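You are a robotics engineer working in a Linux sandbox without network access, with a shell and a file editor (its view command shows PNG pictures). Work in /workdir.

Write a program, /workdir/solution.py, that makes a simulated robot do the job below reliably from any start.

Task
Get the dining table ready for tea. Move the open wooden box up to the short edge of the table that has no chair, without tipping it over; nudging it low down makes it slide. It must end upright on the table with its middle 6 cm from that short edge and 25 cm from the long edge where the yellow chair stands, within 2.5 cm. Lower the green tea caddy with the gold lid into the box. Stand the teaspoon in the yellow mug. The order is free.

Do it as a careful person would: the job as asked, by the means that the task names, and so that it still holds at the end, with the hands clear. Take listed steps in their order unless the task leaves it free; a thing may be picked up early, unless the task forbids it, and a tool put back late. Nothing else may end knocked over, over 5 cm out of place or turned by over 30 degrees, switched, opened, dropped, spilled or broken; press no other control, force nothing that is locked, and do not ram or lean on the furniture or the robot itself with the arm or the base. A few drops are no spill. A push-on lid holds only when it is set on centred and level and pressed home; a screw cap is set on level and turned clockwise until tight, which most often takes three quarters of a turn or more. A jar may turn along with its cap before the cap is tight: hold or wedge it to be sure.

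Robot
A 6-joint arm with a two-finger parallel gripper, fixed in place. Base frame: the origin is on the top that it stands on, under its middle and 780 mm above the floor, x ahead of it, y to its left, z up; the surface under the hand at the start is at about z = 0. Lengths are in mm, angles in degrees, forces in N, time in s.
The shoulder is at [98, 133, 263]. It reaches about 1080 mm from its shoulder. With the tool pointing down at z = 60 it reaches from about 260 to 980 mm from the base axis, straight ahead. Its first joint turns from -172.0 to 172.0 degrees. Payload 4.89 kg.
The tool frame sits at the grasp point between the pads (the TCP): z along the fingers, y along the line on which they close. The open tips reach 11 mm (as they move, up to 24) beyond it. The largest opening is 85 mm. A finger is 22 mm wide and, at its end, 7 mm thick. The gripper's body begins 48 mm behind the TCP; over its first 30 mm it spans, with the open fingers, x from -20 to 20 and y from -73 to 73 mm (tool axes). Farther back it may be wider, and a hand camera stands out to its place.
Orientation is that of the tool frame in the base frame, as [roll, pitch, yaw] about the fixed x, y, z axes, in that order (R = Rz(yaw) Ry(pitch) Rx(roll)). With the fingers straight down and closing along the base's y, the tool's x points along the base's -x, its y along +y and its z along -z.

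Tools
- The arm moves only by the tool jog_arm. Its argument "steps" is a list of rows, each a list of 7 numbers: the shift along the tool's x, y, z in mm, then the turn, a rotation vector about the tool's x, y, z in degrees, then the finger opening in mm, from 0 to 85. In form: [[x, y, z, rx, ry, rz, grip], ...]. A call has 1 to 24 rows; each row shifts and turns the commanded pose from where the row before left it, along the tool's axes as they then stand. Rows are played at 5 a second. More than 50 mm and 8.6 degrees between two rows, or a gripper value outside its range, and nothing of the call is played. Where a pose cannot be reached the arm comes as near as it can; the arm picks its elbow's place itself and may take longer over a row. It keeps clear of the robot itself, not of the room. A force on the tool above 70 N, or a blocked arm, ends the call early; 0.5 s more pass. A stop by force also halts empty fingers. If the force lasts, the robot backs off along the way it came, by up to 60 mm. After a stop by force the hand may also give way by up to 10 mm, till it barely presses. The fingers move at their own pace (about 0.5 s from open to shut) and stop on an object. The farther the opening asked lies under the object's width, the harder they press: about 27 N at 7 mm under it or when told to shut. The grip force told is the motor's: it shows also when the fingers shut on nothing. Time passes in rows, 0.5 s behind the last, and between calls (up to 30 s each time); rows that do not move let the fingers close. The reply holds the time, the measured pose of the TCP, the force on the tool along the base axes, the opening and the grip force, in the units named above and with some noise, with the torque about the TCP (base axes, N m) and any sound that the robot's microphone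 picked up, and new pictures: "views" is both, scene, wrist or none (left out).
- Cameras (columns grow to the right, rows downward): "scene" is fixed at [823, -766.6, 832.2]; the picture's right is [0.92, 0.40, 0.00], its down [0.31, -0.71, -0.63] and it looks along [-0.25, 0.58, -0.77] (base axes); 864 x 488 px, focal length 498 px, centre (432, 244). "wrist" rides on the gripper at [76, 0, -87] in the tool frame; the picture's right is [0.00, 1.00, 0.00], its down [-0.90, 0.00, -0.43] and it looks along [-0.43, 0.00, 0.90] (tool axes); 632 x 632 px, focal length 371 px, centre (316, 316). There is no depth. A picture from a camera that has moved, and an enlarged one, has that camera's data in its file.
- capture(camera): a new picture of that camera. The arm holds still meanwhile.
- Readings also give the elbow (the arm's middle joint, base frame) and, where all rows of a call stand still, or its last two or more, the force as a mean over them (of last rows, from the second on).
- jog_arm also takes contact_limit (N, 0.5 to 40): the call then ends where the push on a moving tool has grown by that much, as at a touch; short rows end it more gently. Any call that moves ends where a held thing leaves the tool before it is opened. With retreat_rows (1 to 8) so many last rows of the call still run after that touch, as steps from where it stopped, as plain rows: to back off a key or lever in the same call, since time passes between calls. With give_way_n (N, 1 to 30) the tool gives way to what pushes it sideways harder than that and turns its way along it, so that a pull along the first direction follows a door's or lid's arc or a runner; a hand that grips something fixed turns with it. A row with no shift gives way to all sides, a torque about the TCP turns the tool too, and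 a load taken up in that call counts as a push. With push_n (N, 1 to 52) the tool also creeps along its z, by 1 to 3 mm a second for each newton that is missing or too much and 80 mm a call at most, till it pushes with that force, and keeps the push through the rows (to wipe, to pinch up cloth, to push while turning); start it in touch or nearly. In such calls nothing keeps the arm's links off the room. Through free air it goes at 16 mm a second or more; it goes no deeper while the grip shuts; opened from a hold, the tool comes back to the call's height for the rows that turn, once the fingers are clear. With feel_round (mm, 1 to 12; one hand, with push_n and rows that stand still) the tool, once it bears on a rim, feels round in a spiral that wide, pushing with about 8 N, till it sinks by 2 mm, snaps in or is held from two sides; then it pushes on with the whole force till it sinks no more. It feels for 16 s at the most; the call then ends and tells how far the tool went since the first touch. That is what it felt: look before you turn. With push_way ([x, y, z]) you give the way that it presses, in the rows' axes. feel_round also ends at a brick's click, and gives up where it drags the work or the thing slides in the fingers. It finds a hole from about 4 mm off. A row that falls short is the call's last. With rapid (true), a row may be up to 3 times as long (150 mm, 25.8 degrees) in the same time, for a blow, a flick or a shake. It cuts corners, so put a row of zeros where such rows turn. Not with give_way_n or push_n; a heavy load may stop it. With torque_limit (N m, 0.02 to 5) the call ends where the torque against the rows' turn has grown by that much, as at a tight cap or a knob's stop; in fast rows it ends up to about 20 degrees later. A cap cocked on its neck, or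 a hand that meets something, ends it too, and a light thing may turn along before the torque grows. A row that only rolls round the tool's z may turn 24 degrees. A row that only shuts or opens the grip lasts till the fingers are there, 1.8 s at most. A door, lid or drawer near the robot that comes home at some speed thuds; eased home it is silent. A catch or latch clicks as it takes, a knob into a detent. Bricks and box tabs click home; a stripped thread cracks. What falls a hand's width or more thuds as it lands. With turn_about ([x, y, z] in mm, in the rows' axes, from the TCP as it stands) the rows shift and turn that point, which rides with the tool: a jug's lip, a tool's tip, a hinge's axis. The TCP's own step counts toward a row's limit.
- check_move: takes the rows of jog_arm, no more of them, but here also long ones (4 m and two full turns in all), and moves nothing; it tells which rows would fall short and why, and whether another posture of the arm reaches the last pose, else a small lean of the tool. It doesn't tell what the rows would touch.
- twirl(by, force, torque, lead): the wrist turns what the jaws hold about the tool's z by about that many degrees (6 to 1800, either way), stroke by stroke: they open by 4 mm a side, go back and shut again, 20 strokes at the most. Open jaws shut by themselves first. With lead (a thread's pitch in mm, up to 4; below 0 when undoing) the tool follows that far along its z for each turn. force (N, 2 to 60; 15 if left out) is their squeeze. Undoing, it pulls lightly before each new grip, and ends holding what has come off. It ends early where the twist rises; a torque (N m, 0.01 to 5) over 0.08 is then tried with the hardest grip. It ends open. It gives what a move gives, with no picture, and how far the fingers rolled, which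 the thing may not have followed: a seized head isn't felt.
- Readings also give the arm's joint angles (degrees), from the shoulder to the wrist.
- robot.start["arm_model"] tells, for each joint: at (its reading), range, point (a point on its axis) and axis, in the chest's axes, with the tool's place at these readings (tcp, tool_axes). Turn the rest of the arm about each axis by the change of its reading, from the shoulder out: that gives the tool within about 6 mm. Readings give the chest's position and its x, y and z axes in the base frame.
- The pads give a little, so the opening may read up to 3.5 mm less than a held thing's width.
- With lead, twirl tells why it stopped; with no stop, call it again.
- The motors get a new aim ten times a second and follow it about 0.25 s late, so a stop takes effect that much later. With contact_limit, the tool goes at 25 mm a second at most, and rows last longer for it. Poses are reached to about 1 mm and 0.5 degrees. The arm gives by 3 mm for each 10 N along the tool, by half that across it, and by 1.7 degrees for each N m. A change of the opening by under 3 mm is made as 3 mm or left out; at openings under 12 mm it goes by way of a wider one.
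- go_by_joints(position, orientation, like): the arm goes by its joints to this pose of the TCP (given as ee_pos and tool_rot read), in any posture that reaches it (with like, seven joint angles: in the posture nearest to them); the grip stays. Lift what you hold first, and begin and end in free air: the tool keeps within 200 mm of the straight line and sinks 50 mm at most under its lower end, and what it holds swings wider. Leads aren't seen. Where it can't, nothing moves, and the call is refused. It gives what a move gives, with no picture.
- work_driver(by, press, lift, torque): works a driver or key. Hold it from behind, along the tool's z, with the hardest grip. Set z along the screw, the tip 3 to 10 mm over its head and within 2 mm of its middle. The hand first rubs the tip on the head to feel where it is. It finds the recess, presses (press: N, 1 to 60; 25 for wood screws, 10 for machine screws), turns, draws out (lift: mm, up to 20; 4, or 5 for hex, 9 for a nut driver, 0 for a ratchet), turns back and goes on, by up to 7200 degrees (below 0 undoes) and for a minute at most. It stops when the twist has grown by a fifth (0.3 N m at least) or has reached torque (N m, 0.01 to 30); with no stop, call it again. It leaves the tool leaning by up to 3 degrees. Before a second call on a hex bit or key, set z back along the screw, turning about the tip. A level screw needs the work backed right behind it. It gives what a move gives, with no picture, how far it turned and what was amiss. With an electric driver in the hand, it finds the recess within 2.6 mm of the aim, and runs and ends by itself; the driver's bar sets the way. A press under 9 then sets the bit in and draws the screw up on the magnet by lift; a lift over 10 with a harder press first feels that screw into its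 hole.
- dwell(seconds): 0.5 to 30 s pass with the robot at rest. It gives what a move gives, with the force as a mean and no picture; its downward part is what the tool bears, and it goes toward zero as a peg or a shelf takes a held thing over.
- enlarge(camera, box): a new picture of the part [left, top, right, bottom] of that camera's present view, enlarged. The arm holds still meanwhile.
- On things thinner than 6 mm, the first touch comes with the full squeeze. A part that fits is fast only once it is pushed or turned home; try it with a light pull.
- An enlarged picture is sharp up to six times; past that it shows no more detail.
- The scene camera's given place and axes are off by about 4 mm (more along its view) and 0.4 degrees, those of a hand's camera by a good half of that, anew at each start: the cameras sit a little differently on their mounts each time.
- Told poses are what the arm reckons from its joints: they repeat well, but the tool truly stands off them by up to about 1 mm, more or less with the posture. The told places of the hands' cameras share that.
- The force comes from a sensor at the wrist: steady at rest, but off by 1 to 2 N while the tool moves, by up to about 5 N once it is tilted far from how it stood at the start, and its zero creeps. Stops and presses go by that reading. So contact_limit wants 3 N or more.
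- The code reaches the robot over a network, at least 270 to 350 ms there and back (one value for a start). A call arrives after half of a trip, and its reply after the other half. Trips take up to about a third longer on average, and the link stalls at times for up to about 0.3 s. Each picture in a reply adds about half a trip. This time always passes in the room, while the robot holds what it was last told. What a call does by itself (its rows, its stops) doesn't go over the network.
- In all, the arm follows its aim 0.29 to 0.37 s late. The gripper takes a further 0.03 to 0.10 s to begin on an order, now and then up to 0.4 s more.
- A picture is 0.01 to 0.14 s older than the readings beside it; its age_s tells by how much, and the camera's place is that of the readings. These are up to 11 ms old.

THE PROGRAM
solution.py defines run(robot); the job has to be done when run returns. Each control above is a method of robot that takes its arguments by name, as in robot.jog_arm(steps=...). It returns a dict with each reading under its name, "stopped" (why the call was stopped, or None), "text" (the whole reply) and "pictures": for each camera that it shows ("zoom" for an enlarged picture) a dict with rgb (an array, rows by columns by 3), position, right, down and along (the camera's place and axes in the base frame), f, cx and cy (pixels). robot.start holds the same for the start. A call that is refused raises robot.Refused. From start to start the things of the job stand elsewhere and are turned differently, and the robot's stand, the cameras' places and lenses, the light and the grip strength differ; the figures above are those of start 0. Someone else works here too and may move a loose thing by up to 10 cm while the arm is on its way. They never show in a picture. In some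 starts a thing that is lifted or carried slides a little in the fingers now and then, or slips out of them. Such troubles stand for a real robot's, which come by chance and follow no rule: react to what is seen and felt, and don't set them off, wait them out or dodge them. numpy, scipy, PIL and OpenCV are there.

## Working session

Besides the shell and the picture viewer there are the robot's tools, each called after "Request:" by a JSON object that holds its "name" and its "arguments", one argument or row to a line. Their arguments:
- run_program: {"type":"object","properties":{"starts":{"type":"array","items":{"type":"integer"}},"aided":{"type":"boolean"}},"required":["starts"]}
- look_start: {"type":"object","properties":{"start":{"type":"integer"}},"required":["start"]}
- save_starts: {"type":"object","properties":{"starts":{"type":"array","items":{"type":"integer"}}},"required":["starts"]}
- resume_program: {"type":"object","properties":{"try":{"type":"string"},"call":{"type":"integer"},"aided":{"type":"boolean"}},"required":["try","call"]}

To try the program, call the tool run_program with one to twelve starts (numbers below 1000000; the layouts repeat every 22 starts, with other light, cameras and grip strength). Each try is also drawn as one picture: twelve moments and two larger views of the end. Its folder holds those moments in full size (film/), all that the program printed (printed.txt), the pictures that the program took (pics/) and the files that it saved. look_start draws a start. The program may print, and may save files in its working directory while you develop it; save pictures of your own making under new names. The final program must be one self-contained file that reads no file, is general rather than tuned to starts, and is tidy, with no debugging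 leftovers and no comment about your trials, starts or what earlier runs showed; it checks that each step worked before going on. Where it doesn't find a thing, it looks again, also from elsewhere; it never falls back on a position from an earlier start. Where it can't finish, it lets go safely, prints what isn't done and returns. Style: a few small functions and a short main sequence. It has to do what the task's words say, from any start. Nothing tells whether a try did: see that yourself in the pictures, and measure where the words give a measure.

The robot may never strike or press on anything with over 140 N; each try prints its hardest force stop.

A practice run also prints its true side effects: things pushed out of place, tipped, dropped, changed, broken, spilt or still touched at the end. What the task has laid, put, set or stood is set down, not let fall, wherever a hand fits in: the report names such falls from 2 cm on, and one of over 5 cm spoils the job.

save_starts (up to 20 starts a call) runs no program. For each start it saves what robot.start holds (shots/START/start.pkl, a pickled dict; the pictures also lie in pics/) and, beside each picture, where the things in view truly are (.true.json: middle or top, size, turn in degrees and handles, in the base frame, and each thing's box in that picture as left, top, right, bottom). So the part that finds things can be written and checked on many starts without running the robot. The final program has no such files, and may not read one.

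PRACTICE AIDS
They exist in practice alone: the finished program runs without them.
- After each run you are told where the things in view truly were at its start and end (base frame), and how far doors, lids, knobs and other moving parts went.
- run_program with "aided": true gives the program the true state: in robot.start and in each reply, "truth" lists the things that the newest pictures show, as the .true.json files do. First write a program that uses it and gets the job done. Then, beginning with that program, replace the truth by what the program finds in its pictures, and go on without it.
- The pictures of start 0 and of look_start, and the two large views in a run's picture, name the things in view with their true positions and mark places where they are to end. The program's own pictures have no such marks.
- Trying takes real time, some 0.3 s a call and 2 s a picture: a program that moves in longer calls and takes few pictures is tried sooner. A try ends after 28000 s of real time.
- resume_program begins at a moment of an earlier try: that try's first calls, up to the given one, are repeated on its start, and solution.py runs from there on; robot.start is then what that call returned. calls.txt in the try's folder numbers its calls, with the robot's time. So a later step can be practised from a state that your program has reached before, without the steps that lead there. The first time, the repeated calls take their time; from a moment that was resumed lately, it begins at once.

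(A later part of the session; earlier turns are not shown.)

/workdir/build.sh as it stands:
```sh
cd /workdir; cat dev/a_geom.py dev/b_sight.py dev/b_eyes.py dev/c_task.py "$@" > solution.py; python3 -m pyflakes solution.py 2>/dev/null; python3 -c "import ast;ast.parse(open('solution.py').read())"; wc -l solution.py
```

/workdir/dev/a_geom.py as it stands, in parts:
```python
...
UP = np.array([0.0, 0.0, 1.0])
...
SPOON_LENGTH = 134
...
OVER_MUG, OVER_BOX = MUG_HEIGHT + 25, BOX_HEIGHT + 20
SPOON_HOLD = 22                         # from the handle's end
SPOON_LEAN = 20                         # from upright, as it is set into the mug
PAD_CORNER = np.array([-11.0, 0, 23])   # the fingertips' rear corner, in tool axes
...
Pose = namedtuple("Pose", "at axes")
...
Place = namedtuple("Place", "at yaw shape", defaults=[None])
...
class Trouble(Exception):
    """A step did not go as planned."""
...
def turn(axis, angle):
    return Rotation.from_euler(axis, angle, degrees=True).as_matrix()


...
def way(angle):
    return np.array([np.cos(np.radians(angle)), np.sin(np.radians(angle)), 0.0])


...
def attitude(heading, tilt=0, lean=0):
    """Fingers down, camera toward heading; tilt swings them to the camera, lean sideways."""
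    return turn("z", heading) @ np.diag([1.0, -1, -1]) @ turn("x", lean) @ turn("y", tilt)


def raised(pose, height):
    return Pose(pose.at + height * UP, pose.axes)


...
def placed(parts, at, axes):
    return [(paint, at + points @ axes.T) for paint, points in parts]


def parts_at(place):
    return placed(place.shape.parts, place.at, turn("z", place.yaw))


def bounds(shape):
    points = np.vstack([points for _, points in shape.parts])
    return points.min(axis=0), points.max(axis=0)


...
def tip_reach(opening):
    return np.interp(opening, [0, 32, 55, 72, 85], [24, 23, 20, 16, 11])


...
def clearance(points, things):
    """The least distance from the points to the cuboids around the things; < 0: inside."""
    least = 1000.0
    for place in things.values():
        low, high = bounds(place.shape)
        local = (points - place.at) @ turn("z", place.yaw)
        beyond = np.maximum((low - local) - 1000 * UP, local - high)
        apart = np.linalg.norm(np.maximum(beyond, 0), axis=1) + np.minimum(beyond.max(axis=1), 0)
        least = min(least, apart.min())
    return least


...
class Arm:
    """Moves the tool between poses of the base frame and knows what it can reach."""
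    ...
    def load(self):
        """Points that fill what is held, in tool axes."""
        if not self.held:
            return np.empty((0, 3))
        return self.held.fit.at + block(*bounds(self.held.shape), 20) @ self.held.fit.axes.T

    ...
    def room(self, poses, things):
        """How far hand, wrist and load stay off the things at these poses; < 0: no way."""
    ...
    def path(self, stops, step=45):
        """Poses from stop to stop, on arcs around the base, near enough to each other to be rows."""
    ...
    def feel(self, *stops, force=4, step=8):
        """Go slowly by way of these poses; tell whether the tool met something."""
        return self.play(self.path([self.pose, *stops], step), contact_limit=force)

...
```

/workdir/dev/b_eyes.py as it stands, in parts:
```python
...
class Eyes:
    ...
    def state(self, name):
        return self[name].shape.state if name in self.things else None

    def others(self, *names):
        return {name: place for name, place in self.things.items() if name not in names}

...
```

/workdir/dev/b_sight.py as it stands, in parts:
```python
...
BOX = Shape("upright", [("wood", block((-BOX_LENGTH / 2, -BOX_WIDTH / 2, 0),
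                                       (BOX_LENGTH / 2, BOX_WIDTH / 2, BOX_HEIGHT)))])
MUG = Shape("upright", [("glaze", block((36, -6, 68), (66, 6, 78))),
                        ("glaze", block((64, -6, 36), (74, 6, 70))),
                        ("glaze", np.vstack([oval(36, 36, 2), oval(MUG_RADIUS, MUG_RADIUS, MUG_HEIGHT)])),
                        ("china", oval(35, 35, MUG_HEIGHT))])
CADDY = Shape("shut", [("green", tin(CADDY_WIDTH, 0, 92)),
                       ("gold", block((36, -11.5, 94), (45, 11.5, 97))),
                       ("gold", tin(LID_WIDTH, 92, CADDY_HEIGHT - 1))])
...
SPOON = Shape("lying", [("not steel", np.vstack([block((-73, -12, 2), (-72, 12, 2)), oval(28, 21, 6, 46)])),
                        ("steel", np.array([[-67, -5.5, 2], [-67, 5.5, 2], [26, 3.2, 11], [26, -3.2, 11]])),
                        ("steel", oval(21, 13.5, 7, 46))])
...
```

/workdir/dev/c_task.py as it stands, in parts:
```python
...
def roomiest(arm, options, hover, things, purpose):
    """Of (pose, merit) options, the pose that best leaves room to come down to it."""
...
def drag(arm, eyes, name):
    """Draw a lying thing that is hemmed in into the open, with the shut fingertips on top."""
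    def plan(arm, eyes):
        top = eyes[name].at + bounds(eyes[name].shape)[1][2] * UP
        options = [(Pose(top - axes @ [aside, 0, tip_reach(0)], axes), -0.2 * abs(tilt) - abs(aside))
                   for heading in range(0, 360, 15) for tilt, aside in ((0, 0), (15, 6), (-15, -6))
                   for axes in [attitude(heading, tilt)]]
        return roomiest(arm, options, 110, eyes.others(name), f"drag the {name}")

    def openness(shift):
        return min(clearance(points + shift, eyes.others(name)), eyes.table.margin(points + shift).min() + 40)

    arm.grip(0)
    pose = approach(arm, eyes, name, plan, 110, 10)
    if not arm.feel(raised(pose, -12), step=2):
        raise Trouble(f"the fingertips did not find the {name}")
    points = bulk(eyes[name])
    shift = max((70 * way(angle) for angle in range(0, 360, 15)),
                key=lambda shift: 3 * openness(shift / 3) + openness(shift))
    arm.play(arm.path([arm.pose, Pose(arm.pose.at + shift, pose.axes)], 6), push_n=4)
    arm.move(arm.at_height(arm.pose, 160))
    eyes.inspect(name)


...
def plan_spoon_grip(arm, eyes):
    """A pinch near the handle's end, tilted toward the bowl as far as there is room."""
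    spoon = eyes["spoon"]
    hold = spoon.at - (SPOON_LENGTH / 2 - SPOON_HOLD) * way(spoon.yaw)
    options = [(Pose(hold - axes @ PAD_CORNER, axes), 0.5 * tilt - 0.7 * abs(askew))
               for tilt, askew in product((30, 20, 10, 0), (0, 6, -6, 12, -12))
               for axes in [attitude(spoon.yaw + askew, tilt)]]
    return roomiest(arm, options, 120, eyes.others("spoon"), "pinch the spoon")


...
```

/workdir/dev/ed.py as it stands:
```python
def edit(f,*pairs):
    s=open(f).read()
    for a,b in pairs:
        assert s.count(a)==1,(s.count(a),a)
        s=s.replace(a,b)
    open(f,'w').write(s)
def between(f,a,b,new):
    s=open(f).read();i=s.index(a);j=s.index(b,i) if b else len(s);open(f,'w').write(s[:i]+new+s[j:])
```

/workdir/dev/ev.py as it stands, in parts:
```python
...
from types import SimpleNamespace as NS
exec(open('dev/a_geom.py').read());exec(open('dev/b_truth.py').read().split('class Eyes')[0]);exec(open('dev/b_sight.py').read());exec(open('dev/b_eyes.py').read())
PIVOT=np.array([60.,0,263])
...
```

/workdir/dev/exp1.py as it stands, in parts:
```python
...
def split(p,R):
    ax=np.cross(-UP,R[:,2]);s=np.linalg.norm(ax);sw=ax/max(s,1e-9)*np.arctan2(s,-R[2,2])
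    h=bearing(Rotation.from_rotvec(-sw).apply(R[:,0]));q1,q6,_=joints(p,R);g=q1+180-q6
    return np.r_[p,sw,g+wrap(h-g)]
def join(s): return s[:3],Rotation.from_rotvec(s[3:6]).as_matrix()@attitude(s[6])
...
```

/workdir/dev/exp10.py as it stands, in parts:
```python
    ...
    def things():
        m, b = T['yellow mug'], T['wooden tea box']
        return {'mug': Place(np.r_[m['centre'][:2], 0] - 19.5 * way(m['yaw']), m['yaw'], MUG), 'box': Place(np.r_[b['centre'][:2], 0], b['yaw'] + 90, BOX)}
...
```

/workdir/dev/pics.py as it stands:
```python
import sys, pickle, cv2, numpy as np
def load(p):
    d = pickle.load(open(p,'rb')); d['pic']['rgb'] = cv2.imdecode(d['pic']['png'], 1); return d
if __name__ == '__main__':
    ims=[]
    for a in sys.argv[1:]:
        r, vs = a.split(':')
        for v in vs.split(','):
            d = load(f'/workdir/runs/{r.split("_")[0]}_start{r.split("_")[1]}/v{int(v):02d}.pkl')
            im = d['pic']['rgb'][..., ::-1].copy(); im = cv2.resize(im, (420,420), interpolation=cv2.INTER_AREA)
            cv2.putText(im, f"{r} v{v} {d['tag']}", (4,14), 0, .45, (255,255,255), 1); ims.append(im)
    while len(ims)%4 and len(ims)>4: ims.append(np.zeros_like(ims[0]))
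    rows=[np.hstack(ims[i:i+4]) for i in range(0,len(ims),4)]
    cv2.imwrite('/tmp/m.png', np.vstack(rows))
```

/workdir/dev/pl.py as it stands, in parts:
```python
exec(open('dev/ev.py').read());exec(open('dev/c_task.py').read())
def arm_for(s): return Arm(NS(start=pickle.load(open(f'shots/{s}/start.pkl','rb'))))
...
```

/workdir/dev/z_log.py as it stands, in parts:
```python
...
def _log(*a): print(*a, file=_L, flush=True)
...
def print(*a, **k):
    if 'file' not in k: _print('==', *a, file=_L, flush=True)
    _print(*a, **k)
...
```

View /workdir/runs/056_start6019/film.png

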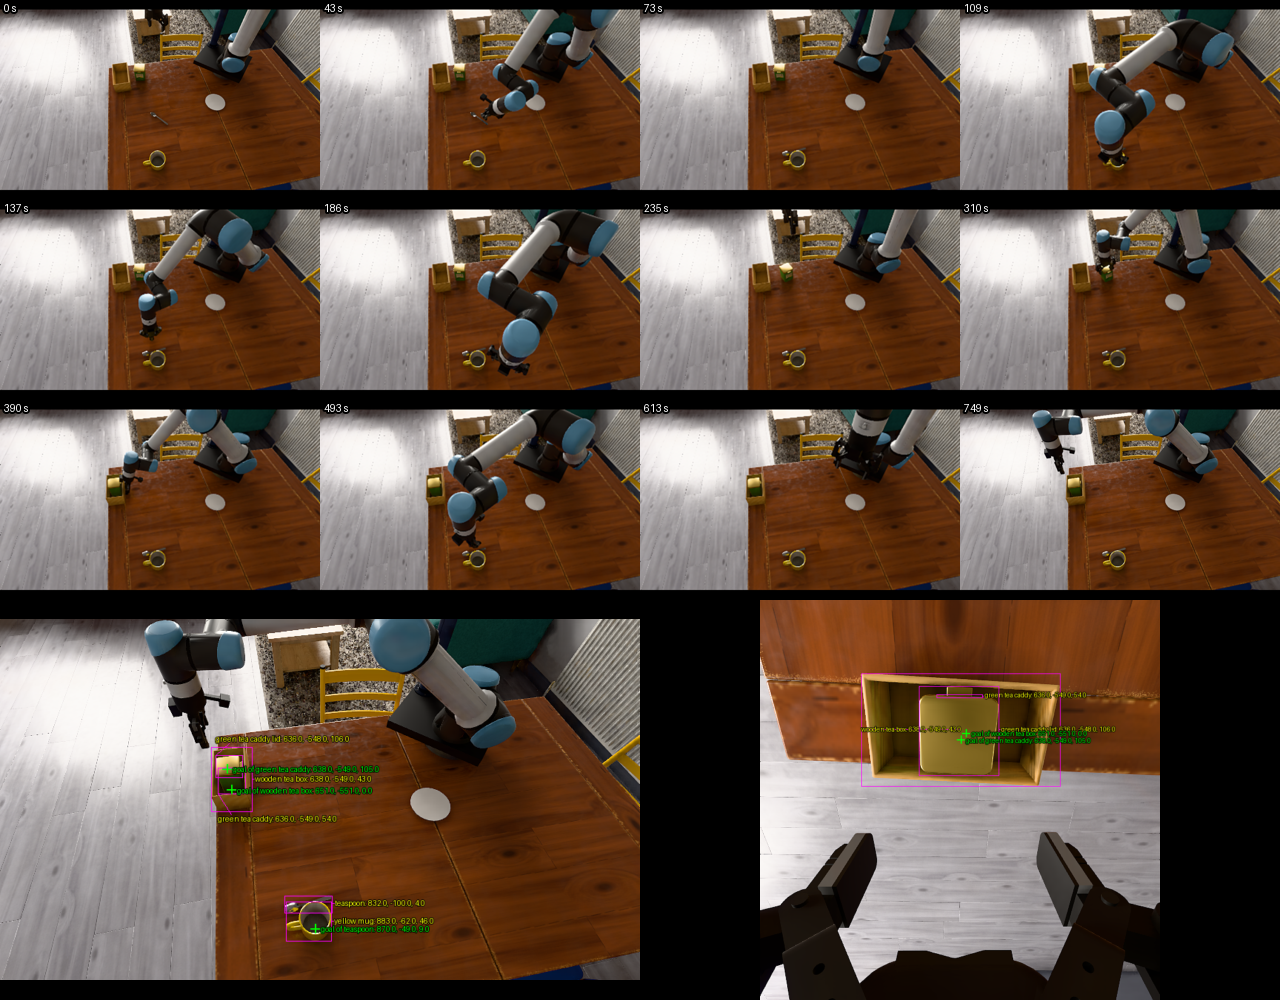

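```bash
cd /workdir && cat runs/056_start6019/calls.txt | awk '{printf "%s:%s:%s  ", $1,$2,substr($4,1,3)} END {print ""}' | cut -c1-2200; ls runs/056_start6019/pics | head -120 | tr '\n' ' '; cat dev/show2.py; cat dev/z_log.py | head -80
```

```text
1:3.3:jog  2:3.6:cap  3:7.0:jog  4:7.3:cap  5:10.7:jog  6:11.1:cap  7:14.4:jog  8:14.8:cap  9:18.1:jog  10:18.4:cap  11:33.2:jog  12:35.1:jog  13:35.5:cap  14:37.9:jog  15:42.5:jog  16:42.9:cap  17:45.0:jog  18:50.1:jog  19:50.5:cap  20:53.7:jog  21:55.0:jog  22:56.9:jog  23:59.0:jog  24:62.6:jog  25:64.1:jog  26:65.5:jog  27:67.6:jog  28:72.9:jog  29:73.3:cap  30:76.7:jog  31:77.0:cap  32:80.5:jog  33:80.8:cap  34:84.2:jog  35:84.5:cap  36:87.8:jog  37:88.2:cap  38:101.5:jog  39:103.6:jog  40:103.9:cap  41:106.3:jog  42:106.7:cap  43:109.2:jog  44:110.8:jog  45:116.4:jog  46:116.8:cap  47:123.0:jog  48:124.4:jog  49:129.6:jog  50:130.0:cap  51:133.6:jog  52:137.2:jog  53:139.0:jog  54:142.4:jog  55:142.8:cap  56:144.9:jog  57:146.6:jog  58:148.0:jog  59:149.6:jog  60:155.4:jog  61:156.6:jog  62:157.0:cap  63:160.4:jog  64:160.7:cap  65:164.1:jog  66:164.4:cap  67:167.8:jog  68:168.2:cap  69:171.6:jog  70:172.0:cap  71:185.6:jog  72:187.7:jog  73:188.0:cap  74:193.5:jog  75:193.9:cap  76:197.0:jog  77:197.3:cap  78:203.3:jog  79:203.6:cap  80:205.7:jog  81:209.5:jog  82:209.8:cap  83:212.0:jog  84:213.6:jog  85:214.0:cap  86:217.3:jog  87:219.9:jog  88:220.2:cap  89:220.8:cap  90:223.2:jog  91:224.8:jog  92:226.5:jog  93:228.0:jog  94:231.4:jog  95:231.8:cap  96:235.1:jog  97:235.5:cap  98:238.9:jog  99:239.2:cap  100:242.6:jog  101:243.0:cap  102:246.3:jog  103:246.7:cap  104:260.9:jog  105:262.9:jog  106:263.4:cap  107:268.8:jog  108:269.2:cap  109:272.4:jog  110:272.8:cap  111:276.7:jog  112:278.9:jog  113:284.6:jog  114:290.5:jog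  115:292.7:jog  116:294.5:jog  117:296.5:jog  118:296.9:cap  119:300.9:jog  120:304.1:jog  121:304.4:cap  122:306.5:jog  123:310.2:jog  124:310.6:cap  125:312.8:jog  126:314.3:jog  127:314.7:cap  128:317.4:jog  129:320.0:jog  130:320.4:cap  131:320.9:cap  132:324.6:jog  133:325.0:cap  134:327.1:jog  135:331.1:jog  136:331.5:cap  137:335.6:jog  138:337.3:jog  139:339.8:jog  140:341.8:jog  141:342.2:cap  142:345.9:jog  143:346.2:cap  144:348.4:jog  145:352.9:jog  146:353.2:cap  147:355.4:jog  148:361.0:jog  149:361.4:cap  150:367.9:jog  151:370.2:jog  152:374.4:jog  153:374.8:cap  154:377.7:jog  155:378.1:cap  156:380.2:jog  157:385.8
000_scene.json 000_scene.png 000_wrist.json 000_wrist.png 002_wrist.json 002_wrist.png 005_wrist.json 005_wrist.png 007_wrist.json 007_wrist.png 010_wrist.json 010_wrist.png 012_wrist.json 012_wrist.png 016_wrist.json 016_wrist.png 020_wrist.json 020_wrist.png 024_wrist.json 024_wrist.png 037_wrist.json 037_wrist.png 039_wrist.json 039_wrist.png 042_wrist.json 042_wrist.png 044_wrist.json 044_wrist.png 047_wrist.json 047_wrist.png 051_wrist.json 051_wrist.png 053_wrist.json 053_wrist.png 059_wrist.json 059_wrist.png 065_wrist.json 065_wrist.png 071_wrist.json 071_wrist.png 080_wrist.json 080_wrist.png 082_wrist.json 082_wrist.png 085_wrist.json 085_wrist.png 087_wrist.json 087_wrist.png 089_wrist.json 089_wrist.png 093_wrist.json 093_wrist.png 095_wrist.json 095_wrist.png 098_wrist.json 098_wrist.png 100_wrist.json 100_wrist.png 104_wrist.json 104_wrist.png 107_wrist.json 107_wrist.png 110_wrist.json 110_wrist.png 111_wrist.json 111_wrist.png 118_wrist.json 118_wrist.png 121_wrist.json 121_wrist.png 123_wrist.json 123_wrist.png 125_wrist.json 125_wrist.png 127_wrist.json 127_wrist.png 131_wrist.json 131_wrist.png 133_wrist.json 133_wrist.png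 135_wrist.json 135_wrist.png 145_wrist.json 145_wrist.png 148_wrist.json 148_wrist.png 152_wrist.json 152_wrist.png 155_wrist.json 155_wrist.png 158_wrist.json 158_wrist.png 159_wrist.json 159_wrist.png 161_wrist.json 161_wrist.png 165_wrist.json 165_wrist.png 170_wrist.json 170_wrist.png 173_wrist.json 173_wrist.png 176_wrist.json 176_wrist.png 179_wrist.json 179_wrist.png 184_wrist.json 184_wrist.png 186_wrist.json 186_wrist.png 189_wrist.json 189_wrist.png 194_wrist.json 194_wrist.png 196_wrist.json 196_wrist.png 198_wrist.json 198_wrist.png 200_wrist.json 200_wrist.png import sys
exec(open('dev/held.py').read().split("if __name__")[0])
run=sys.argv[1]; first=[load(f'runs/{run}/v{n:02d}.pkl') for n in range(1,6)]
cal=calibrate([d['pic'] for d in first],Pose(*first[-1]['pose'])); print(cal)
pal=np.array([[40,40,200],[120,170,240],[0,230,230],[0,180,0],[220,60,0],[200,255,255],[128,128,128]],np.float32)
top=[];bot=[]
for n in sys.argv[2:]:
    d=load(f'runs/{run}/v{int(n):02d}.pkl'); v=View(d['pic'],Pose(*d['pose']),d['width'],cal); im=d['pic']['rgb'][...,::-1].copy()
    c=np.uint8(np.tensordot(v.colours,pal,(0,0)))
    for L,i in ((top,im),(bot,c)):
        i=cv2.resize(i,(360,360),interpolation=cv2.INTER_AREA); cv2.putText(i,n,(4,14),0,.5,(255,255,255),1); L.append(i)
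cv2.imwrite('/tmp/m.png',np.vstack([np.hstack(top),np.hstack(bot)]))


import pickle, sys
_L = open('log.txt', 'w')
_n = [0]
_T = {}
def _log(*a): print(*a, file=_L, flush=True)
def _dev_shoot(self):
    r = self.robot.capture(camera='wrist'); _n[0] += 1
    if not _T: _T.update({t['name']: t for t in self.robot.start.get('truth', [])})
    old = dict(_T); _T.update({t['name']: t for t in r.get('truth', [])})
    ch = [f"[{k.split()[-1]} {t['centre']} y{t.get('yaw')} t{t.get('tilt')}]" for k, t in _T.items() if k in old and 'centre' in t and np.abs(np.subtract(t['centre'], old[k]['centre'])).max() > 2]
    pic = dict(r['pictures']['wrist']); rgb = pic.pop('rgb'); pic['png'] = cv2.imencode('.jpg', rgb, [1, 98])[1]
    f = sys._getframe(1); tags = []
    while f and f.f_code.co_name != 'run':
        tags.append(f.f_code.co_name + (' ' + str(f.f_locals['name']) if f.f_code.co_name in ('inspect', 'stayed') else '')); f = f.f_back
    tags = [t for t in tags if t not in ('look', 'sweep', 'attempt', 'new')]
    h = self.arm.held
    pickle.dump(dict(pic=pic, truth=dict(_T), tag=(tags + [''])[0], pose=tuple(self.arm.pose), width=self.arm.width, held=h and (h.name, h.shape.state, tuple(h.fit)), known={k: (v.at, v.yaw, v.shape.state) for k, v in self.things.items()}), open(f'v{_n[0]:02d}.pkl', 'wb'))
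    _log(f"v{_n[0]:02d}", '<'.join(tags[:1] + tags[-1:]), round(self.arm.state['clock']), np.round(self.arm.state['ee_pos']).astype(int), self.arm.width, *ch)
    return r['pictures']['wrist'], self.arm.pose, self.arm.width
Eyes.shoot = _dev_shoot
def _wrap(owner, name, fmt):
    old = owner[name] if isinstance(owner, dict) else getattr(owner, name)
    def new(*a, **k):
        r = old(*a, **k); _log('   ', name, fmt(a, k, r)); return r
    if isinstance(owner, dict): owner[name] = new
    else: setattr(owner, name, new)
_p = lambda p: p and f"{p.at[:2].round(1)} {wrap(p.yaw):.1f} {p.shape.state}"
_wrap(globals(), 'find', lambda a, k, r: f"{a[0]} {_p(r)} {r and round(share(*support(a[1], r)), 2)}")
_wrap(Eyes, 'stayed', lambda a, k, r: f"{r} {_p(a[0].things[a[1]])}")
_wrap(globals(), 'floor_pattern', lambda a, k, r: f"{r:.3f}")
_wrap(Arm, 'feel', lambda a, k, r: f"{r} left {(a[0].pose.at - a[-1].at).round(1)} F{a[0].state['contact_force']} w{a[0].width}")
_attempt = attempt
def attempt(step, *a):
    r = _attempt(step, *a); return r
_play = Arm.play
def _dev_play(self, poses, **k):
    try:
        return _play(self, poses, **k)
    finally:
        for line in self.state['text'].splitlines():
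            if 'reach' in line or 'sound' in line or 'heard' in line:
                _log('   !!', line[-150:], np.round(self.state['ee_pos']), np.round(self.state['tool_rot']), np.round(self.state['joint angles']), 'aim', poses[-1].at.round(), poses[-1].axes[:, 2].round(2), poses[-1].axes[:, 0].round(2))
Arm.play = _dev_play
_print = print
def print(*a, **k):
    if 'file' not in k: _print('==', *a, file=_L, flush=True)
    _print(*a, **k)
_wrap(globals(), 'lift', lambda a, k, r: f"{a[0].held.name} from {a[0].held.origin.at.round()} m{a[1].table.margin(a[0].held.origin.at):.0f} to {a[0].pose.at.round()} m{a[1].table.margin(a[0].pose.at):.0f}")
```

```bash
cd /workdir && python3 -c "
import cv2,numpy as np
ids=['020','024','051','053','059','065','071','093']
ims=[]
for i in ids:
    im=cv2.resize(cv2.imread(f'runs/056_start6019/pics/{i}_wrist.png'),(400,400),interpolation=cv2.INTER_AREA); cv2.putText(im,i,(4,16),0,.6,(255,255,255),2); ims.append(im)
cv2.imwrite('/tmp/m.png',np.vstack([np.hstack(ims[:4]),np.hstack(ims[4:])]))
"
```

```text
(no output)
```

View /tmp/m.png

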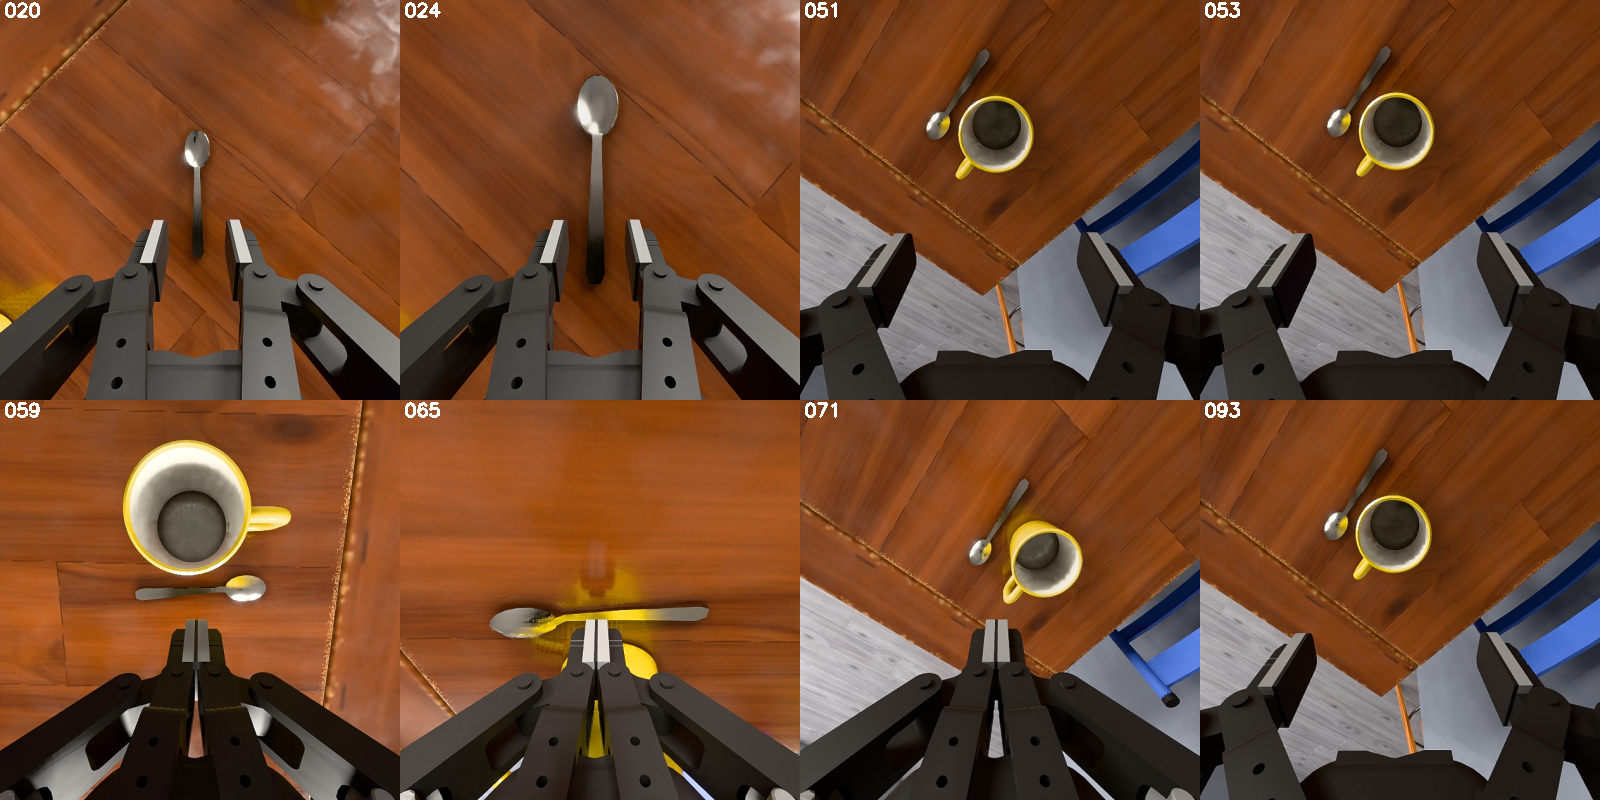

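```bash
cd /workdir && cat >> dev/z_log.py <<'EOF'
_play2 = Arm.play
def _dev_play2(self, poses, **k):
    r = _play2(self, poses, **k)
    if 'push_n' in k: _log('   push', poses[0].at.round(1), '->', poses[-1].at.round(1), 'axes', poses[0].axes[:, 2].round(2), poses[0].axes[:, 0].round(2), '|', self.state['text'][:600].replace('\n', ' ; '))
    return r
Arm.play = _dev_play2
EOF
sh build.sh dev/z_log.py; cat dev/bend.py | head -30
```

```text
1204 solution.py
exec(open('dev/held.py').read().split("if __name__")[0])
class R: pass
R.start=pickle.load(open('shots/16/start.pkl','rb')); arm=Arm(R); B=[]
for f in glob.glob('runs/0[345]*/log.txt'):
    for l in open(f):
        if 'stayed mug' in l:
            d=pickle.load(open(f[:-7]+l.split()[0]+'.pkl','rb')); p=Pose(*d['pose']); B.append(np.degrees(np.arcsin(p.axes[:,2]@way(arm.posture(p)[0]+90))))
print(len(B),np.percentile(B,[0,1,5,25,50,75,95,99,100]).round())
d=pickle.load(open('runs/053_start4020/v26.pkl','rb'))
class E(Eyes):
    def __init__(s): pass
eyes=E(); S={'box':BOX,'caddy':CADDY,'mug':MUG,'spoon':SPOON}
eyes.things={k:Place(v[0],v[1],S[k]) for k,v in d['known'].items()}; arm.opening=32
print({k:(v.at.round(),round(v.yaw)) for k,v in eyes.things.items()})
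g=plan_spoon_grip(arm,eyes); print(g.axes[:,2].round(2))
sp=eyes.things.pop('spoon'); arm.opening=0
for tilt in (30,20,10,0,-10):
    axes=attitude(sp.yaw,tilt); at=sp.at-45*way(sp.yaw)-axes@PAD_CORNER
    arm.held=Held('spoon',SPOON,10,Pose((sp.at-at)@axes*[1,0,1],axes.T@turn('z',sp.yaw)),None)
    for mug in ((812,-133),(918,-98),(777,-98),(848,-27),(990,-60)):
        eyes.things['mug']=eyes.things['mug']._replace(at=np.array([*mug,0.])+[-15,15,0])
        try:
            p=plan_spoon_stand(arm,eyes); print(tilt,mug,p.axes[:,2].round(2),round(min(arm.room([raised(p,h) for h in (0,60,117)],eyes.others('mug')),arm.off_body(p))),end=' | ')
        except NoRoom: print(tilt,mug,'NO',end=' | ')
    print()
```

Request:
{"name": "resume_program", "arguments": {
  "try": "runs/056_start6019",
  "call": 27,
  "aided": true
}}

```text
start 6019: the program ran to its end; ended at 819 s after 291 calls; force stops 0; side effects: none; picture: runs/057_start6019/film.png
truly, at the start (base frame, mm): wooden tea box middle [534.0, -590.0, 43.0], turned -45.0 degrees; dining table top [364.0, 74.0, 0.0], turned -46.0 degrees; green tea caddy middle [432.0, -499.0, 48.0], turned 124.0 degrees; teaspoon middle [645.0, -191.0, 6.0], turned 177.0 degrees; yellow mug middle [883.0, -62.0, 46.0], turned -45.0 degrees; green tea caddy lid middle [432.0, -499.0, 100.0], turned to -0.0 degrees (shut 0.0, open 110.0)
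truly, at the end (base frame, mm): wooden tea box middle [638.0, -548.0, 43.0], turned -47.0 degrees; dining table top [364.0, 74.0, 0.0], turned -46.0 degrees; green tea caddy middle [637.0, -546.0, 54.0], turned -136.0 degrees; teaspoon middle [832.0, -100.0, 4.0], turned 49.0 degrees; yellow mug middle [883.0, -62.0, 46.0], turned -45.0 degrees; green tea caddy lid middle [637.0, -546.0, 106.0], turned to -0.0 degrees (shut 0.0, open 110.0)
truly, parts that move: green tea caddy lid turns from 0 (shut) to 110 (open) degrees: -0 at the start, -0 to -0 on the way, -0 at the end
Trouble: there is no room to pinch the spoon.
Trouble: there is no room to pinch the spoon.
Trouble: the caddy slipped out of the fingers.
Trouble: there is no room to pinch the spoon.
Trouble: there is no room to pinch the spoon.
Trouble: there is no room to pinch the spoon.
Trouble: there is no room to pinch the spoon.
Trouble: there is no room to pinch the spoon.
Trouble: there is no room to pinch the spoon.
Not done: stand the teaspoon in the mug
```

```bash
cd /workdir && sed -n 1,45p runs/057_start6019/log.txt | cut -c1-700
```

```text
v01 survey<survey 73 [ 252 -525  521] 85.2
v02 survey<survey 77 [ 519 -321  520] 85.2
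v03 survey<survey 80 [619   0 522] 85.2
v04 survey<survey 84 [519 321 521] 85.2
v05 survey<survey 88 [251 526 520] 85.2
    find box [ 532.5 -588.8] -134.4 upright 0.93
    find caddy [ 431. -498.] 33.8 shut 0.79
    find mug [866.3 -48.6] -45.8 upright 0.84
    find spoon [ 828.8 -100.1] -42.7 lying 0.52
v06 look_down<persist 106 [898 -49 259] 85.2
    find mug [869.5 -47.4] -46.7 upright 0.89
== Trouble: there is no room to pinch the spoon.
v07 stayed spoon<persist 116 [ 820 -109  143] 0.0
    stayed True [833.5 -98.2] -41.5 lying
    feel False left [ 1.1 -1.2  0.1] F[-1.1, -1.1, 0.6] w0.0
v08 stayed spoon<persist 124 [ 826 -108   43] 0.0
    stayed False [833.5 -98.2] -41.5 lying
v09 look_down<persist 132 [ 864 -102  260] 0.0
    find spoon [830. -99.] -42.0 lying 0.74
v10 stayed spoon<persist 138 [ 820 -108  143] 0.0
    stayed True [833.4 -98.3] -41.6 lying
    feel False left [ 0.  -0.2  0.1] F[-0.2, -1.0, 0.3] w0.0
v11 stayed spoon<persist 146 [ 825 -107   43] 0.0
    stayed False [833.4 -98.3] -41.6 lying
v12 look_down<persist 154 [ 863 -102  260] 0.0
    find spoon [830.  -99.5] -42.0 lying 0.72
v13 stayed spoon<persist 160 [ 821 -108  143] 0.0
    stayed True [833.3 -98.2] -41.6 lying
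    feel False left [-0.1  0.2  0.4] F[-0.6, -0.7, 0.4] w0.0
v14 stayed spoon<persist 168 [ 825 -106   43] 0.0
    stayed False [833.3 -98.2] -41.6 lying
    feel True left [ 0.3 -0.3  7.7] F[-1.6, -0.7, 0.8] w0.0
   push [ 825.1 -107.    28.3] -> [ 775.6 -156.5   28.3] axes [ 0.19  0.19 -0.97] [0.68 0.69 0.26] | clock: 175.1 ; ee_pos: [778.4, -153.8, 26.4] ; tool_rot: [179.7, -15.4, 44.8] ; contact_force: [3.4, 2.6, 9.2] ; wrist_torque: [0.15, -0.15, 0.04] ; grip_width: 0.0 ; finger_force: 26.4 ; joint angles: [-27.5, 49.4, 0.0, 87.9, 142.4, 75.4, 108.4] ; elbow: [350.0, -143.0, 539.0] ; joints allow a turn about the tool's z of: [60.0, -280.0] ; chest position: [-0.2, 0.1, 263.1] ; chest axes: [[1.0, 0.0, 0.0002], [0.0, 1.0, 0.0], [-0.0002, 0.0, 1.0]]
v15 look_down<persist 182 [ 864 -102  260] 0.0
    find spoon [830.5 -99.1] -41.7 lying 0.73
== Trouble: there is no room to pinch the spoon.
v16 survey<persist 196 [ 250 -524  519] 84.9
v17 survey<persist 200 [ 518 -321  520] 84.9
v18 survey<persist 204 [620   0 519] 84.9
v19 survey<persist 208 [518 320 519] 84.9
v20 survey<persist 211 [252 527 518] 84.9
    find box [ 532.9 -589.2] -134.6 upright 0.93
    find caddy [ 431.5 -498.5] 33.2 shut 0.79
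    find mug [866.6 -49.1] -45.5 upright 0.84
    find spoon [ 828.8 -100. ] -42.4 lying 0.54
```

```bash
cd /workdir && cat dev/held.py | head -20; grep -l "no room to pinch" runs/*/printed.txt; cat > dev/hem.py <<'EOF'
exec(open('dev/held.py').read().split("if __name__")[0])
class R: pass
R.start=pickle.load(open('shots/13/start.pkl','rb')); arm=Arm(R)
d=pickle.load(open('runs/057_start6019/v07.pkl','rb'))
class E(Eyes):
    def __init__(s): pass
eyes=E(); S={'box':BOX,'caddy':CADDY,'mug':MUG,'spoon':SPOON}
eyes.things={k:Place(v[0],v[1],S[k]) for k,v in d['known'].items()}; arm.opening=32
print({k:(v.at.round(),round(v.yaw)) for k,v in eyes.things.items()})
spoon=eyes['spoon']; th=eyes.others('spoon')
for H in (22,12):
  hold = spoon.at - (SPOON_LENGTH / 2 - H) * way(spoon.yaw)
  for tilt in (40,30,20,10,0):
    out=[]
    for askew in (0,6,-6,12,-12):
        axes=attitude(spoon.yaw+askew,tilt); p=Pose(hold-axes@PAD_CORNER,axes); ps=[raised(p,h) for h in np.linspace(0,120,4)]
        out.append(f"{arm.room(ps,th):.0f}/{min(map(arm.leeway,ps)):.0f}")
    print(H,tilt,out)
EOF
python3 dev/hem.py
```

```text
import sys, glob, pickle, json, os, cv2, numpy as np
exec(''.join(open(f'dev/{f}.py').read() for f in ('a_geom','b_sight','b_eyes','c_task')))
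from pics import load
def cases():
    for run in sorted(glob.glob('runs/03[5-9]*')+glob.glob('runs/04*')):
        files = sorted(glob.glob(run + '/v*.pkl'), key=lambda f: int(f.split('/v')[-1][:-4]))
        if len(files) < 6: continue
        first = [load(f) for f in files[:5]]
        cal = calibrate([d['pic'] for d in first], Pose(*first[-1]['pose']))
        for f in files[5:]:
            d = pickle.load(open(f, 'rb'))
            if not d.get('held') or d['held'][:2] != ('caddy','shut'): prev=f; continue
            d=load(f); at,axes=d['pose']; fit=Pose(*d['held'][2]); pose=Pose(at+axes@fit.at,axes@fit.axes)
            t=d['truth']['green tea caddy']
            p=load(prev)
            yield dict(id=run[5:].replace('start','')+':'+f.split('/v')[-1][:-4],pic=d['pic'],tool=d['pose'],width=d['width'],cal=cal,pose=tuple(pose),
                       drop=pose.at[2]+48-t['centre'][2],tilt=t['tilt'],tab=round(fit.axes[0,0]),prev=(p['pic'],p['pose'],p['width']))
def shot(f):
    j=json.load(open(f[:-4]+'.json')); pic={k:(np.array(v) if isinstance(v,list) else v) for k,v in j.items()}
    pic['rgb']=cv2.imread(f)[...,::-1].copy()
runs/029_start59/printed.txt
runs/030_start59/printed.txt
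runs/048_start2001/printed.txt
runs/056_start6019/printed.txt
runs/057_start6019/printed.txt
{'box': (array([ 533., -589.,    0.]), 226), 'caddy': (array([ 431., -498.,    0.]), 394), 'mug': (array([870., -47.,   0.]), 313), 'spoon': (array([ 829., -100.,    0.]), 317)}
22 40 ['-4/37', '-3/24', '-9/50', '1/12', '-13/63']
22 30 ['-11/39', '-7/26', '-15/52', '-5/13', '-14/65']
22 20 ['-17/39', '-14/26', '-15/52', '-9/14', '-15/65']
22 10 ['-17/38', '-19/25', '-17/50', '-15/13', '-18/63']
22 0 ['-21/35', '-21/23', '-21/47', '-21/11', '-21/59']
12 40 ['4/38', '5/25', '0/51', '3/12', '-3/65']
12 30 ['-2/40', '2/27', '-6/53', '3/14', '-11/66']
12 20 ['-9/40', '-5/27', '-13/53', '-1/14', '-13/66']
12 10 ['-15/38', '-10/26', '-15/51', '-8/14', '-17/63']
12 0 ['-21/36', '-17/24', '-21/48', '-12/12', '-21/59']
```

```bash
cd /workdir && for r in runs/029_start59 runs/030_start59 runs/048_start2001; do echo "## $r"; cat $r/printed.txt; ls $r | head -8 | tr '\n' ' '; [ -f $r/log.txt ] && grep -A14 "no room to pinch" $r/log.txt | head -24 | cut -c1-200; done; cat dev/res.py; ls dev
```

```text
## runs/029_start59
Trouble: the spoon slipped out of the fingers.
Trouble: the spoon slipped out of the fingers.
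Trouble: the spoon is nowhere to be seen.
Trouble: there is no room to pinch the spoon.
Trouble: there is no room to pinch the spoon.
Not done: stand the teaspoon in the mug
calls.txt film film.png log.txt pics printed.txt solution.py v01.pkl ## runs/030_start59
Trouble: there is no room to pinch the spoon.
Trouble: the spoon slipped out of the fingers.
The table is ready for tea.
calls.txt film film.png log.txt pics printed.txt solution.py v01.pkl == Trouble: there is no room to pinch the spoon.
v07 stayed spoon<persist 327 [ 707 -402  145] 0.0
    stayed True [ 701.4 -403.5] 131.1 lying
    feel False left [ 0.2  0.5 -0.4] F[-0.4, -0.1, 0.6] w0.0
v08 stayed spoon<persist 334 [ 702 -403   45] 0.0
    stayed True [ 702.6 -402.9] 130.4 lying
    feel True left [-0.2  0.2  5.5] F[0.5, 0.1, 0.7] w0.0
v09 inspect spoon<persist 348 [ 728 -418  260] 0.0 [teaspoon [721.0, -335.0, 4.0] y-139.0 t175]
    find spoon [ 726.6 -337.7] 131.9 lying 0.84
v10 stayed spoon<persist 352 [ 755 -370  136] 32.0
    stayed True [ 725.6 -337.5] 131.2 lying
    feel False left [ 0.3 -0.5 -0.2] F[0.7, 0.5, -0.4] w32.0
v11 stayed spoon<persist 360 [ 754 -370   39] 32.0
    stayed True [ 725.7 -337.8] 131.1 lying
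    feel True left [ 0.1 -0.5  6.3] F[1.1, -0.1, -0.3] w32.0
## runs/048_start2001
Trouble: the spoon is nowhere to be seen.
Trouble: the spoon is nowhere to be seen.
Trouble: there is no room to pinch the spoon.
Trouble: there is no room to drag the spoon.
Trouble: there is no room to lower the caddy into the box.
Trouble: there is no room to push the box.
Trouble: there is no room to pinch the spoon.
Trouble: there is no room to drag the spoon.
Trouble: the spoon is nowhere to be seen.
Trouble: the spoon is nowhere to be seen.
Trouble: there is no room to pinch the spoon.
Trouble: there is no room to drag the spoon.
Trouble: there is no room to pinch the spoon.
Trouble: there is no room to drag the spoon.
Not done: stand the teaspoon in the mug
calls.txt film film.png log.txt pics printed.txt solution.py v01.pkl == Trouble: there is no room to pinch the spoon.
== Trouble: there is no room to drag the spoon.
v39 survey<persist 344 [ 251 -526  518] 85.3
v40 survey<persist 347 [ 519 -321  520] 85.3
v41 survey<persist 351 [621   0 520] 85.3
v42 survey<persist 355 [518 320 520] 85.3
v43 survey<persist 358 [251 526 519] 85.3
    find box [ 916.9 -358. ] 44.9 upright 0.95
    find caddy [ 361.5 -571.6] 149.3 shut 0.81
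    find mug [906.1 -80.7] -44.9 upright 0.87
    find spoon None None
v44 survey<persist 366 [300 658 420] 85.3
v45 survey<persist 370 [540 509 419] 85.3
v46 survey<persist 373 [702 276 420] 85.3
v47 survey<persist 377 [760   0 419] 85.3
--
== Trouble: there is no room to pinch the spoon.
== Trouble: there is no room to drag the spoon.
v85 survey<persist 581 [ 251 -527  517] 85.3
v86 survey<persist 585 [ 519 -322  519] 85.3
v87 survey<persist 589 [620   0 520] 85.3
v88 survey<persist 592 [519 321 520] 85.3
v89 survey<persist 596 [252 527 522] 85.3
    find box [ 682.6 -582.4] 43.7 upright 0.95
import sys, glob, pickle, numpy as np
for run in sorted(glob.glob('/workdir/runs/' + sys.argv[1]), key=lambda r: int(r.split('start')[-1])):
    files = sorted(glob.glob(run + '/v*.pkl'), key=lambda f: int(f.split('/v')[-1][:-4]))
    a, b = (pickle.load(open(f, 'rb'))['truth'] for f in (files[2], files[-1]))
    c = lambda T, n: np.array(T[n]['centre'])
    mark = c(a, 'yellow mug')[:2] + [-233, -489]; box = c(b, 'wooden tea box')[:2]
    tr = [l[12:50].strip() for l in open(run + '/log.txt') if l.startswith('== Trouble')]
    print(run.split('start')[-1], 'mark %.0f words %.0f' % (np.hypot(*(box - mark)), np.hypot(*(box - mark - [-16.6, -1.4]))), 'caddy', c(b, 'green tea caddy')[2], 'spoon', c(b, 'teaspoon')[2], 'views', len(files), tr[:6])
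a_geom.py
alarm.py
b_eyes.py
b_sight.py
b_truth.py
bend.py
blk.py
blk2.py
c_task.py
cls.py
col.py
col2.py
col3.py
crop.py
data.py
ed.py
ev.py
ev2.py
ev3.py
ev4.py
ev5.py
ev6.py
ev7.py
ev8.py
ev9.py
exp1.py
exp10.py
exp2.py
exp3.py
exp4.py
exp5.py
exp6.py
exp7.py
exp8.py
exp9.py
held.py
held10.py
held11.py
held12.py
held2.py
held3.py
held4.py
held5.py
held6.py
held7.py
held8.py
held9.py
hem.py
hs.py
marg.py
moves.py
oc.py
ov.py
pics.py
pl.py
res.py
show.py
show2.py
sim1.py
sim2.py
sim3.py
sm.py
sp.py
st.py
sym.py
z_log.py
```

```bash
cd /workdir && mkdir -p old/v4 && cp dev/a_geom.py dev/b_sight.py dev/b_eyes.py dev/c_task.py old/v4/ && python3 - <<'EOF'
import sys; sys.path.insert(0,'dev')
from ed import edit
edit('dev/a_geom.py',
('''    """The least distance from the points to the cuboids around the things; < 0: inside."""
    least = 1000.0
    for place in things.values():
        low, high = bounds(place.shape)
        local = (points - place.at) @ turn("z", place.yaw)
        beyond = np.maximum((low - local) - 1000 * UP, local - high)
''','''    """The least distance from the points to the upright prisms around the things; < 0: inside."""
    least = 1000.0
    for place in things.values():
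        ways = np.c_[way(place.yaw + np.arange(0, 360, 15)), UP]
        limits = (np.vstack([corners for _, corners in parts_at(place)]) @ ways).max(axis=0)
        spans = points @ ways - limits
        beyond = np.c_[spans[:, :-1].max(axis=1), spans[:, -1]]
'''),
('''    return np.array([np.cos(np.radians(angle)), np.sin(np.radians(angle)), 0.0])
''','''    return np.array([np.cos(np.radians(angle)), np.sin(np.radians(angle)), 0 * angle])
'''))
edit('dev/c_task.py',
('''        top = eyes[name].at + bounds(eyes[name].shape)[1][2] * UP
        options = [(Pose(top - axes @ [aside, 0, tip_reach(0)], axes), -0.2 * abs(tilt) - abs(aside))
                   for heading in range(0, 360, 15) for tilt, aside in ((0, 0), (15, 6), (-15, -6))
                   for axes in [attitude(heading, tilt)]]
        return roomiest(arm, options, 110, eyes.others(name), f"drag the {name}")
''','''        at, yaw, shape = eyes[name]
        options = []
        for along, heading, lean in product((0, -40, 40), range(0, 360, 20), (0, 20, -20, 35, -35)):
            axes = attitude(heading, 0, lean)
            lower_edge = axes @ [0, 6 * np.sign(lean), tip_reach(0)]
            top = at + along * way(yaw) + bounds(shape)[1][2] * UP
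            options.append((Pose(top - lower_edge, axes), -0.2 * abs(lean) - 0.05 * abs(along)))
        return roomiest(arm, options, 110, eyes.others(name), f"drag the {name}")
'''),
('''    if not arm.feel(raised(pose, -12), step=2):
        raise Trouble(f"the fingertips did not find the {name}")''','''    if not arm.feel(raised(pose, -16), step=2):
        raise Trouble(f"the fingertips did not find the {name}")'''),
('''    spoon = eyes["spoon"]
    hold = spoon.at - (SPOON_LENGTH / 2 - SPOON_HOLD) * way(spoon.yaw)
    options = [(Pose(hold - axes @ PAD_CORNER, axes), 0.5 * tilt - 0.7 * abs(askew))
               for tilt, askew in product((30, 20, 10, 0), (0, 6, -6, 12, -12))
               for axes in [attitude(spoon.yaw + askew, tilt)]]
''','''    at, yaw, _ = eyes["spoon"]
    options = []
    for hold, tilt, askew in product(SPOON_HOLDS, (40, 30, 20, 10, 0), (0, 6, -6, 12, -12)):
        axes = attitude(yaw + askew, tilt)
        pose = Pose(at - (SPOON_LENGTH / 2 - hold) * way(yaw) - axes @ PAD_CORNER, axes)
        options.append((pose, hold - 0.5 * abs(tilt - 30) - 0.7 * abs(askew)))
'''))
edit('dev/a_geom.py',('SPOON_HOLD = 22                         # from','SPOON_HOLDS = 22, 12                    # from'))
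EOF
cat > dev/hem2.py <<'EOF'
import sys, time
src=sys.argv[1]
import glob, pickle, json, os, cv2, numpy as np
exec(''.join(open(f'{src}/{f}.py').read() for f in ('a_geom','b_sight','b_eyes','c_task')))
for lean in (20,-20): 
    a=attitude(0,0,lean); assert (a@[0,6*np.sign(lean),0])[2]<0, 'sign'
rng=np.random.default_rng(1)
class E(Eyes):
    def __init__(s): pass
class Stop(Exception): pass
res={}
def approach(arm,eyes,name,plan,*a):
    global P; P=plan(arm,eyes); raise Stop
Arm.grip=lambda s,o: setattr(s,'opening',o)
runs=sorted(glob.glob('runs/0[45]*_start*/v06.pkl'))
class R: pass
R.start=pickle.load(open('shots/13/start.pkl','rb')); arm=Arm(R)
S={'box':BOX,'caddy':CADDY,'mug':MUG,'spoon':SPOON}
T=[]
for i in range(int(sys.argv[2])):
    d=pickle.load(open(runs[rng.integers(len(runs))],'rb'))
    eyes=E(); eyes.things={k:Place(v[0],v[1],S[k]) for k,v in d['known'].items()}
    if len(eyes.things)<4: continue
    near=['mug','mug','box','caddy'][i%4]
    while True:
        at=eyes[near].at+rng.uniform(-180,180,3)*[1,1,0]; yaw=rng.uniform(0,360)
        pts=np.vstack([p for k,p in placed(SPOON.parts,at,turn('z',yaw)) if k=='steel']+[at+np.outer(np.linspace(-60,30,10),way(yaw))])
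        c=eyes[near]
        def dist(c):
            loc=(pts-c.at)@turn('z',c.yaw)
            if c.shape is MUG: return (np.hypot(loc[:,0],loc[:,1])-37).min()
            h=[100,55] if c.shape is BOX else [36,36]
            b=np.abs(loc[:,:2])-h; return (np.linalg.norm(np.maximum(b,0),axis=1)+np.minimum(b.max(1),0)).min()
        if 0<dist(c)<40 and min(dist(o) for o in eyes.others('spoon').values())>0: break
    eyes.things['spoon']=Place(at,yaw,SPOON)
    arm.opening=32; t=time.time()
    try: plan_spoon_grip(arm,eyes); r='pinch'
    except NoRoom:
        try: drag(arm,eyes,'spoon')
        except Stop: r='drag%d'%round(np.degrees(np.arccos(-P.axes[2,2])))
        except NoRoom: r='NONE'
    T.append(time.time()-t)
    res.setdefault(near,[]).append(r)
from collections import Counter
for k,v in res.items(): print(k,len(v),sorted(Counter(v).items()))
print('time',np.percentile(T,[50,90,100]).round(2))
EOF
python3 dev/hem2.py old/v4 240; python3 dev/hem2.py dev 240
```

```text
mug 119 [('NONE', 2), ('drag0', 29), ('drag20', 6), ('drag35', 4), ('pinch', 78)]
box 59 [('NONE', 1), ('drag0', 13), ('drag20', 2), ('drag35', 2), ('pinch', 41)]
caddy 59 [('drag0', 14), ('drag20', 3), ('drag35', 1), ('pinch', 41)]
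time [0.14 0.89 1.03]/workdir/dev/hem2.py:40: RuntimeWarning: invalid value encountered in arccos
  except Stop: r='drag%d'%round(np.degrees(np.arccos(-P.axes[2,2])))
Traceback (most recent call last):
  File "/workdir/dev/hem2.py", line 37, in <module>
    try: plan_spoon_grip(arm,eyes); r='pinch'
         ~~~~~~~~~~~~~~~^^^^^^^^^^
  File "<string>", line 842, in plan_spoon_grip
  File "<string>", line 719, in roomiest
NoRoom: there is no room to pinch the spoon

During handling of the above exception, another exception occurred:

Traceback (most recent call last):
  File "/workdir/dev/hem2.py", line 39, in <module>
    try: drag(arm,eyes,'spoon')
         ~~~~^^^^^^^^^^^^^^^^^^
  File "<string>", line 763, in drag
  File "/workdir/dev/hem2.py", line 13, in approach
    global P; P=plan(arm,eyes); raise Stop
                                ^^^^^^^^^^
Stop

During handling of the above exception, another exception occurred:

Traceback (most recent call last):
  File "/workdir/dev/hem2.py", line 40, in <module>
    except Stop: r='drag%d'%round(np.degrees(np.arccos(-P.axes[2,2])))
                            ~~~~~^^^^^^^^^^^^^^^^^^^^^^^^^^^^^^^^^^^^^
ValueError: cannot convert float NaN to integer
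```

```bash
cd /workdir && sed -i 's/np.arccos(-P.axes\[2,2\])/np.arccos(min(1,-P.axes[2,2]))/' dev/hem2.py && python3 dev/hem2.py old/v4 240; python3 dev/hem.py 2>&1 | tail -11
```

```text
mug 119 [('NONE', 9), ('drag0', 21), ('drag15', 22), ('pinch', 67)]
box 59 [('NONE', 2), ('drag0', 13), ('drag15', 6), ('pinch', 38)]
caddy 59 [('drag0', 15), ('drag15', 4), ('pinch', 40)]
time [0.04 0.17 0.2 ]
{'box': (array([ 533., -589.,    0.]), 226), 'caddy': (array([ 431., -498.,    0.]), 394), 'mug': (array([870., -47.,   0.]), 313), 'spoon': (array([ 829., -100.,    0.]), 317)}
22 40 ['4/37', '8/24', '-1/50', '9/12', '-4/63']
22 30 ['-3/39', '1/26', '-6/52', '5/13', '-9/65']
22 20 ['-9/39', '-6/26', '-11/52', '-2/14', '-14/65']
22 10 ['-16/38', '-12/25', '-17/50', '-9/13', '-17/63']
22 0 ['-21/35', '-21/23', '-21/47', '-18/11', '-21/59']
12 40 ['13/38', '14/25', '8/51', '15/12', '5/65']
12 30 ['6/40', '10/27', '2/53', '13/14', '-1/66']
12 20 ['-1/40', '3/27', '-4/53', '7/14', '-5/66']
12 10 ['-7/38', '-3/26', '-12/51', '0/14', '-16/63']
12 0 ['-19/36', '-14/24', '-21/48', '-8/12', '-21/59']
```

```bash
cd /workdir && cat > dev/z_only_spoon.py <<'EOF'
exec_steps = STEPS[:1]
STEPS = exec_steps
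EOF
cat build.sh; cat dev/z_log.py dev/z_only_spoon.py > /tmp/z1.py; sh build.sh /tmp/z1.py
```

```text
cd /workdir; cat dev/a_geom.py dev/b_sight.py dev/b_eyes.py dev/c_task.py "$@" > solution.py; python3 -m pyflakes solution.py 2>/dev/null; python3 -c "import ast;ast.parse(open('solution.py').read())"; wc -l solution.py
1211 solution.py
```

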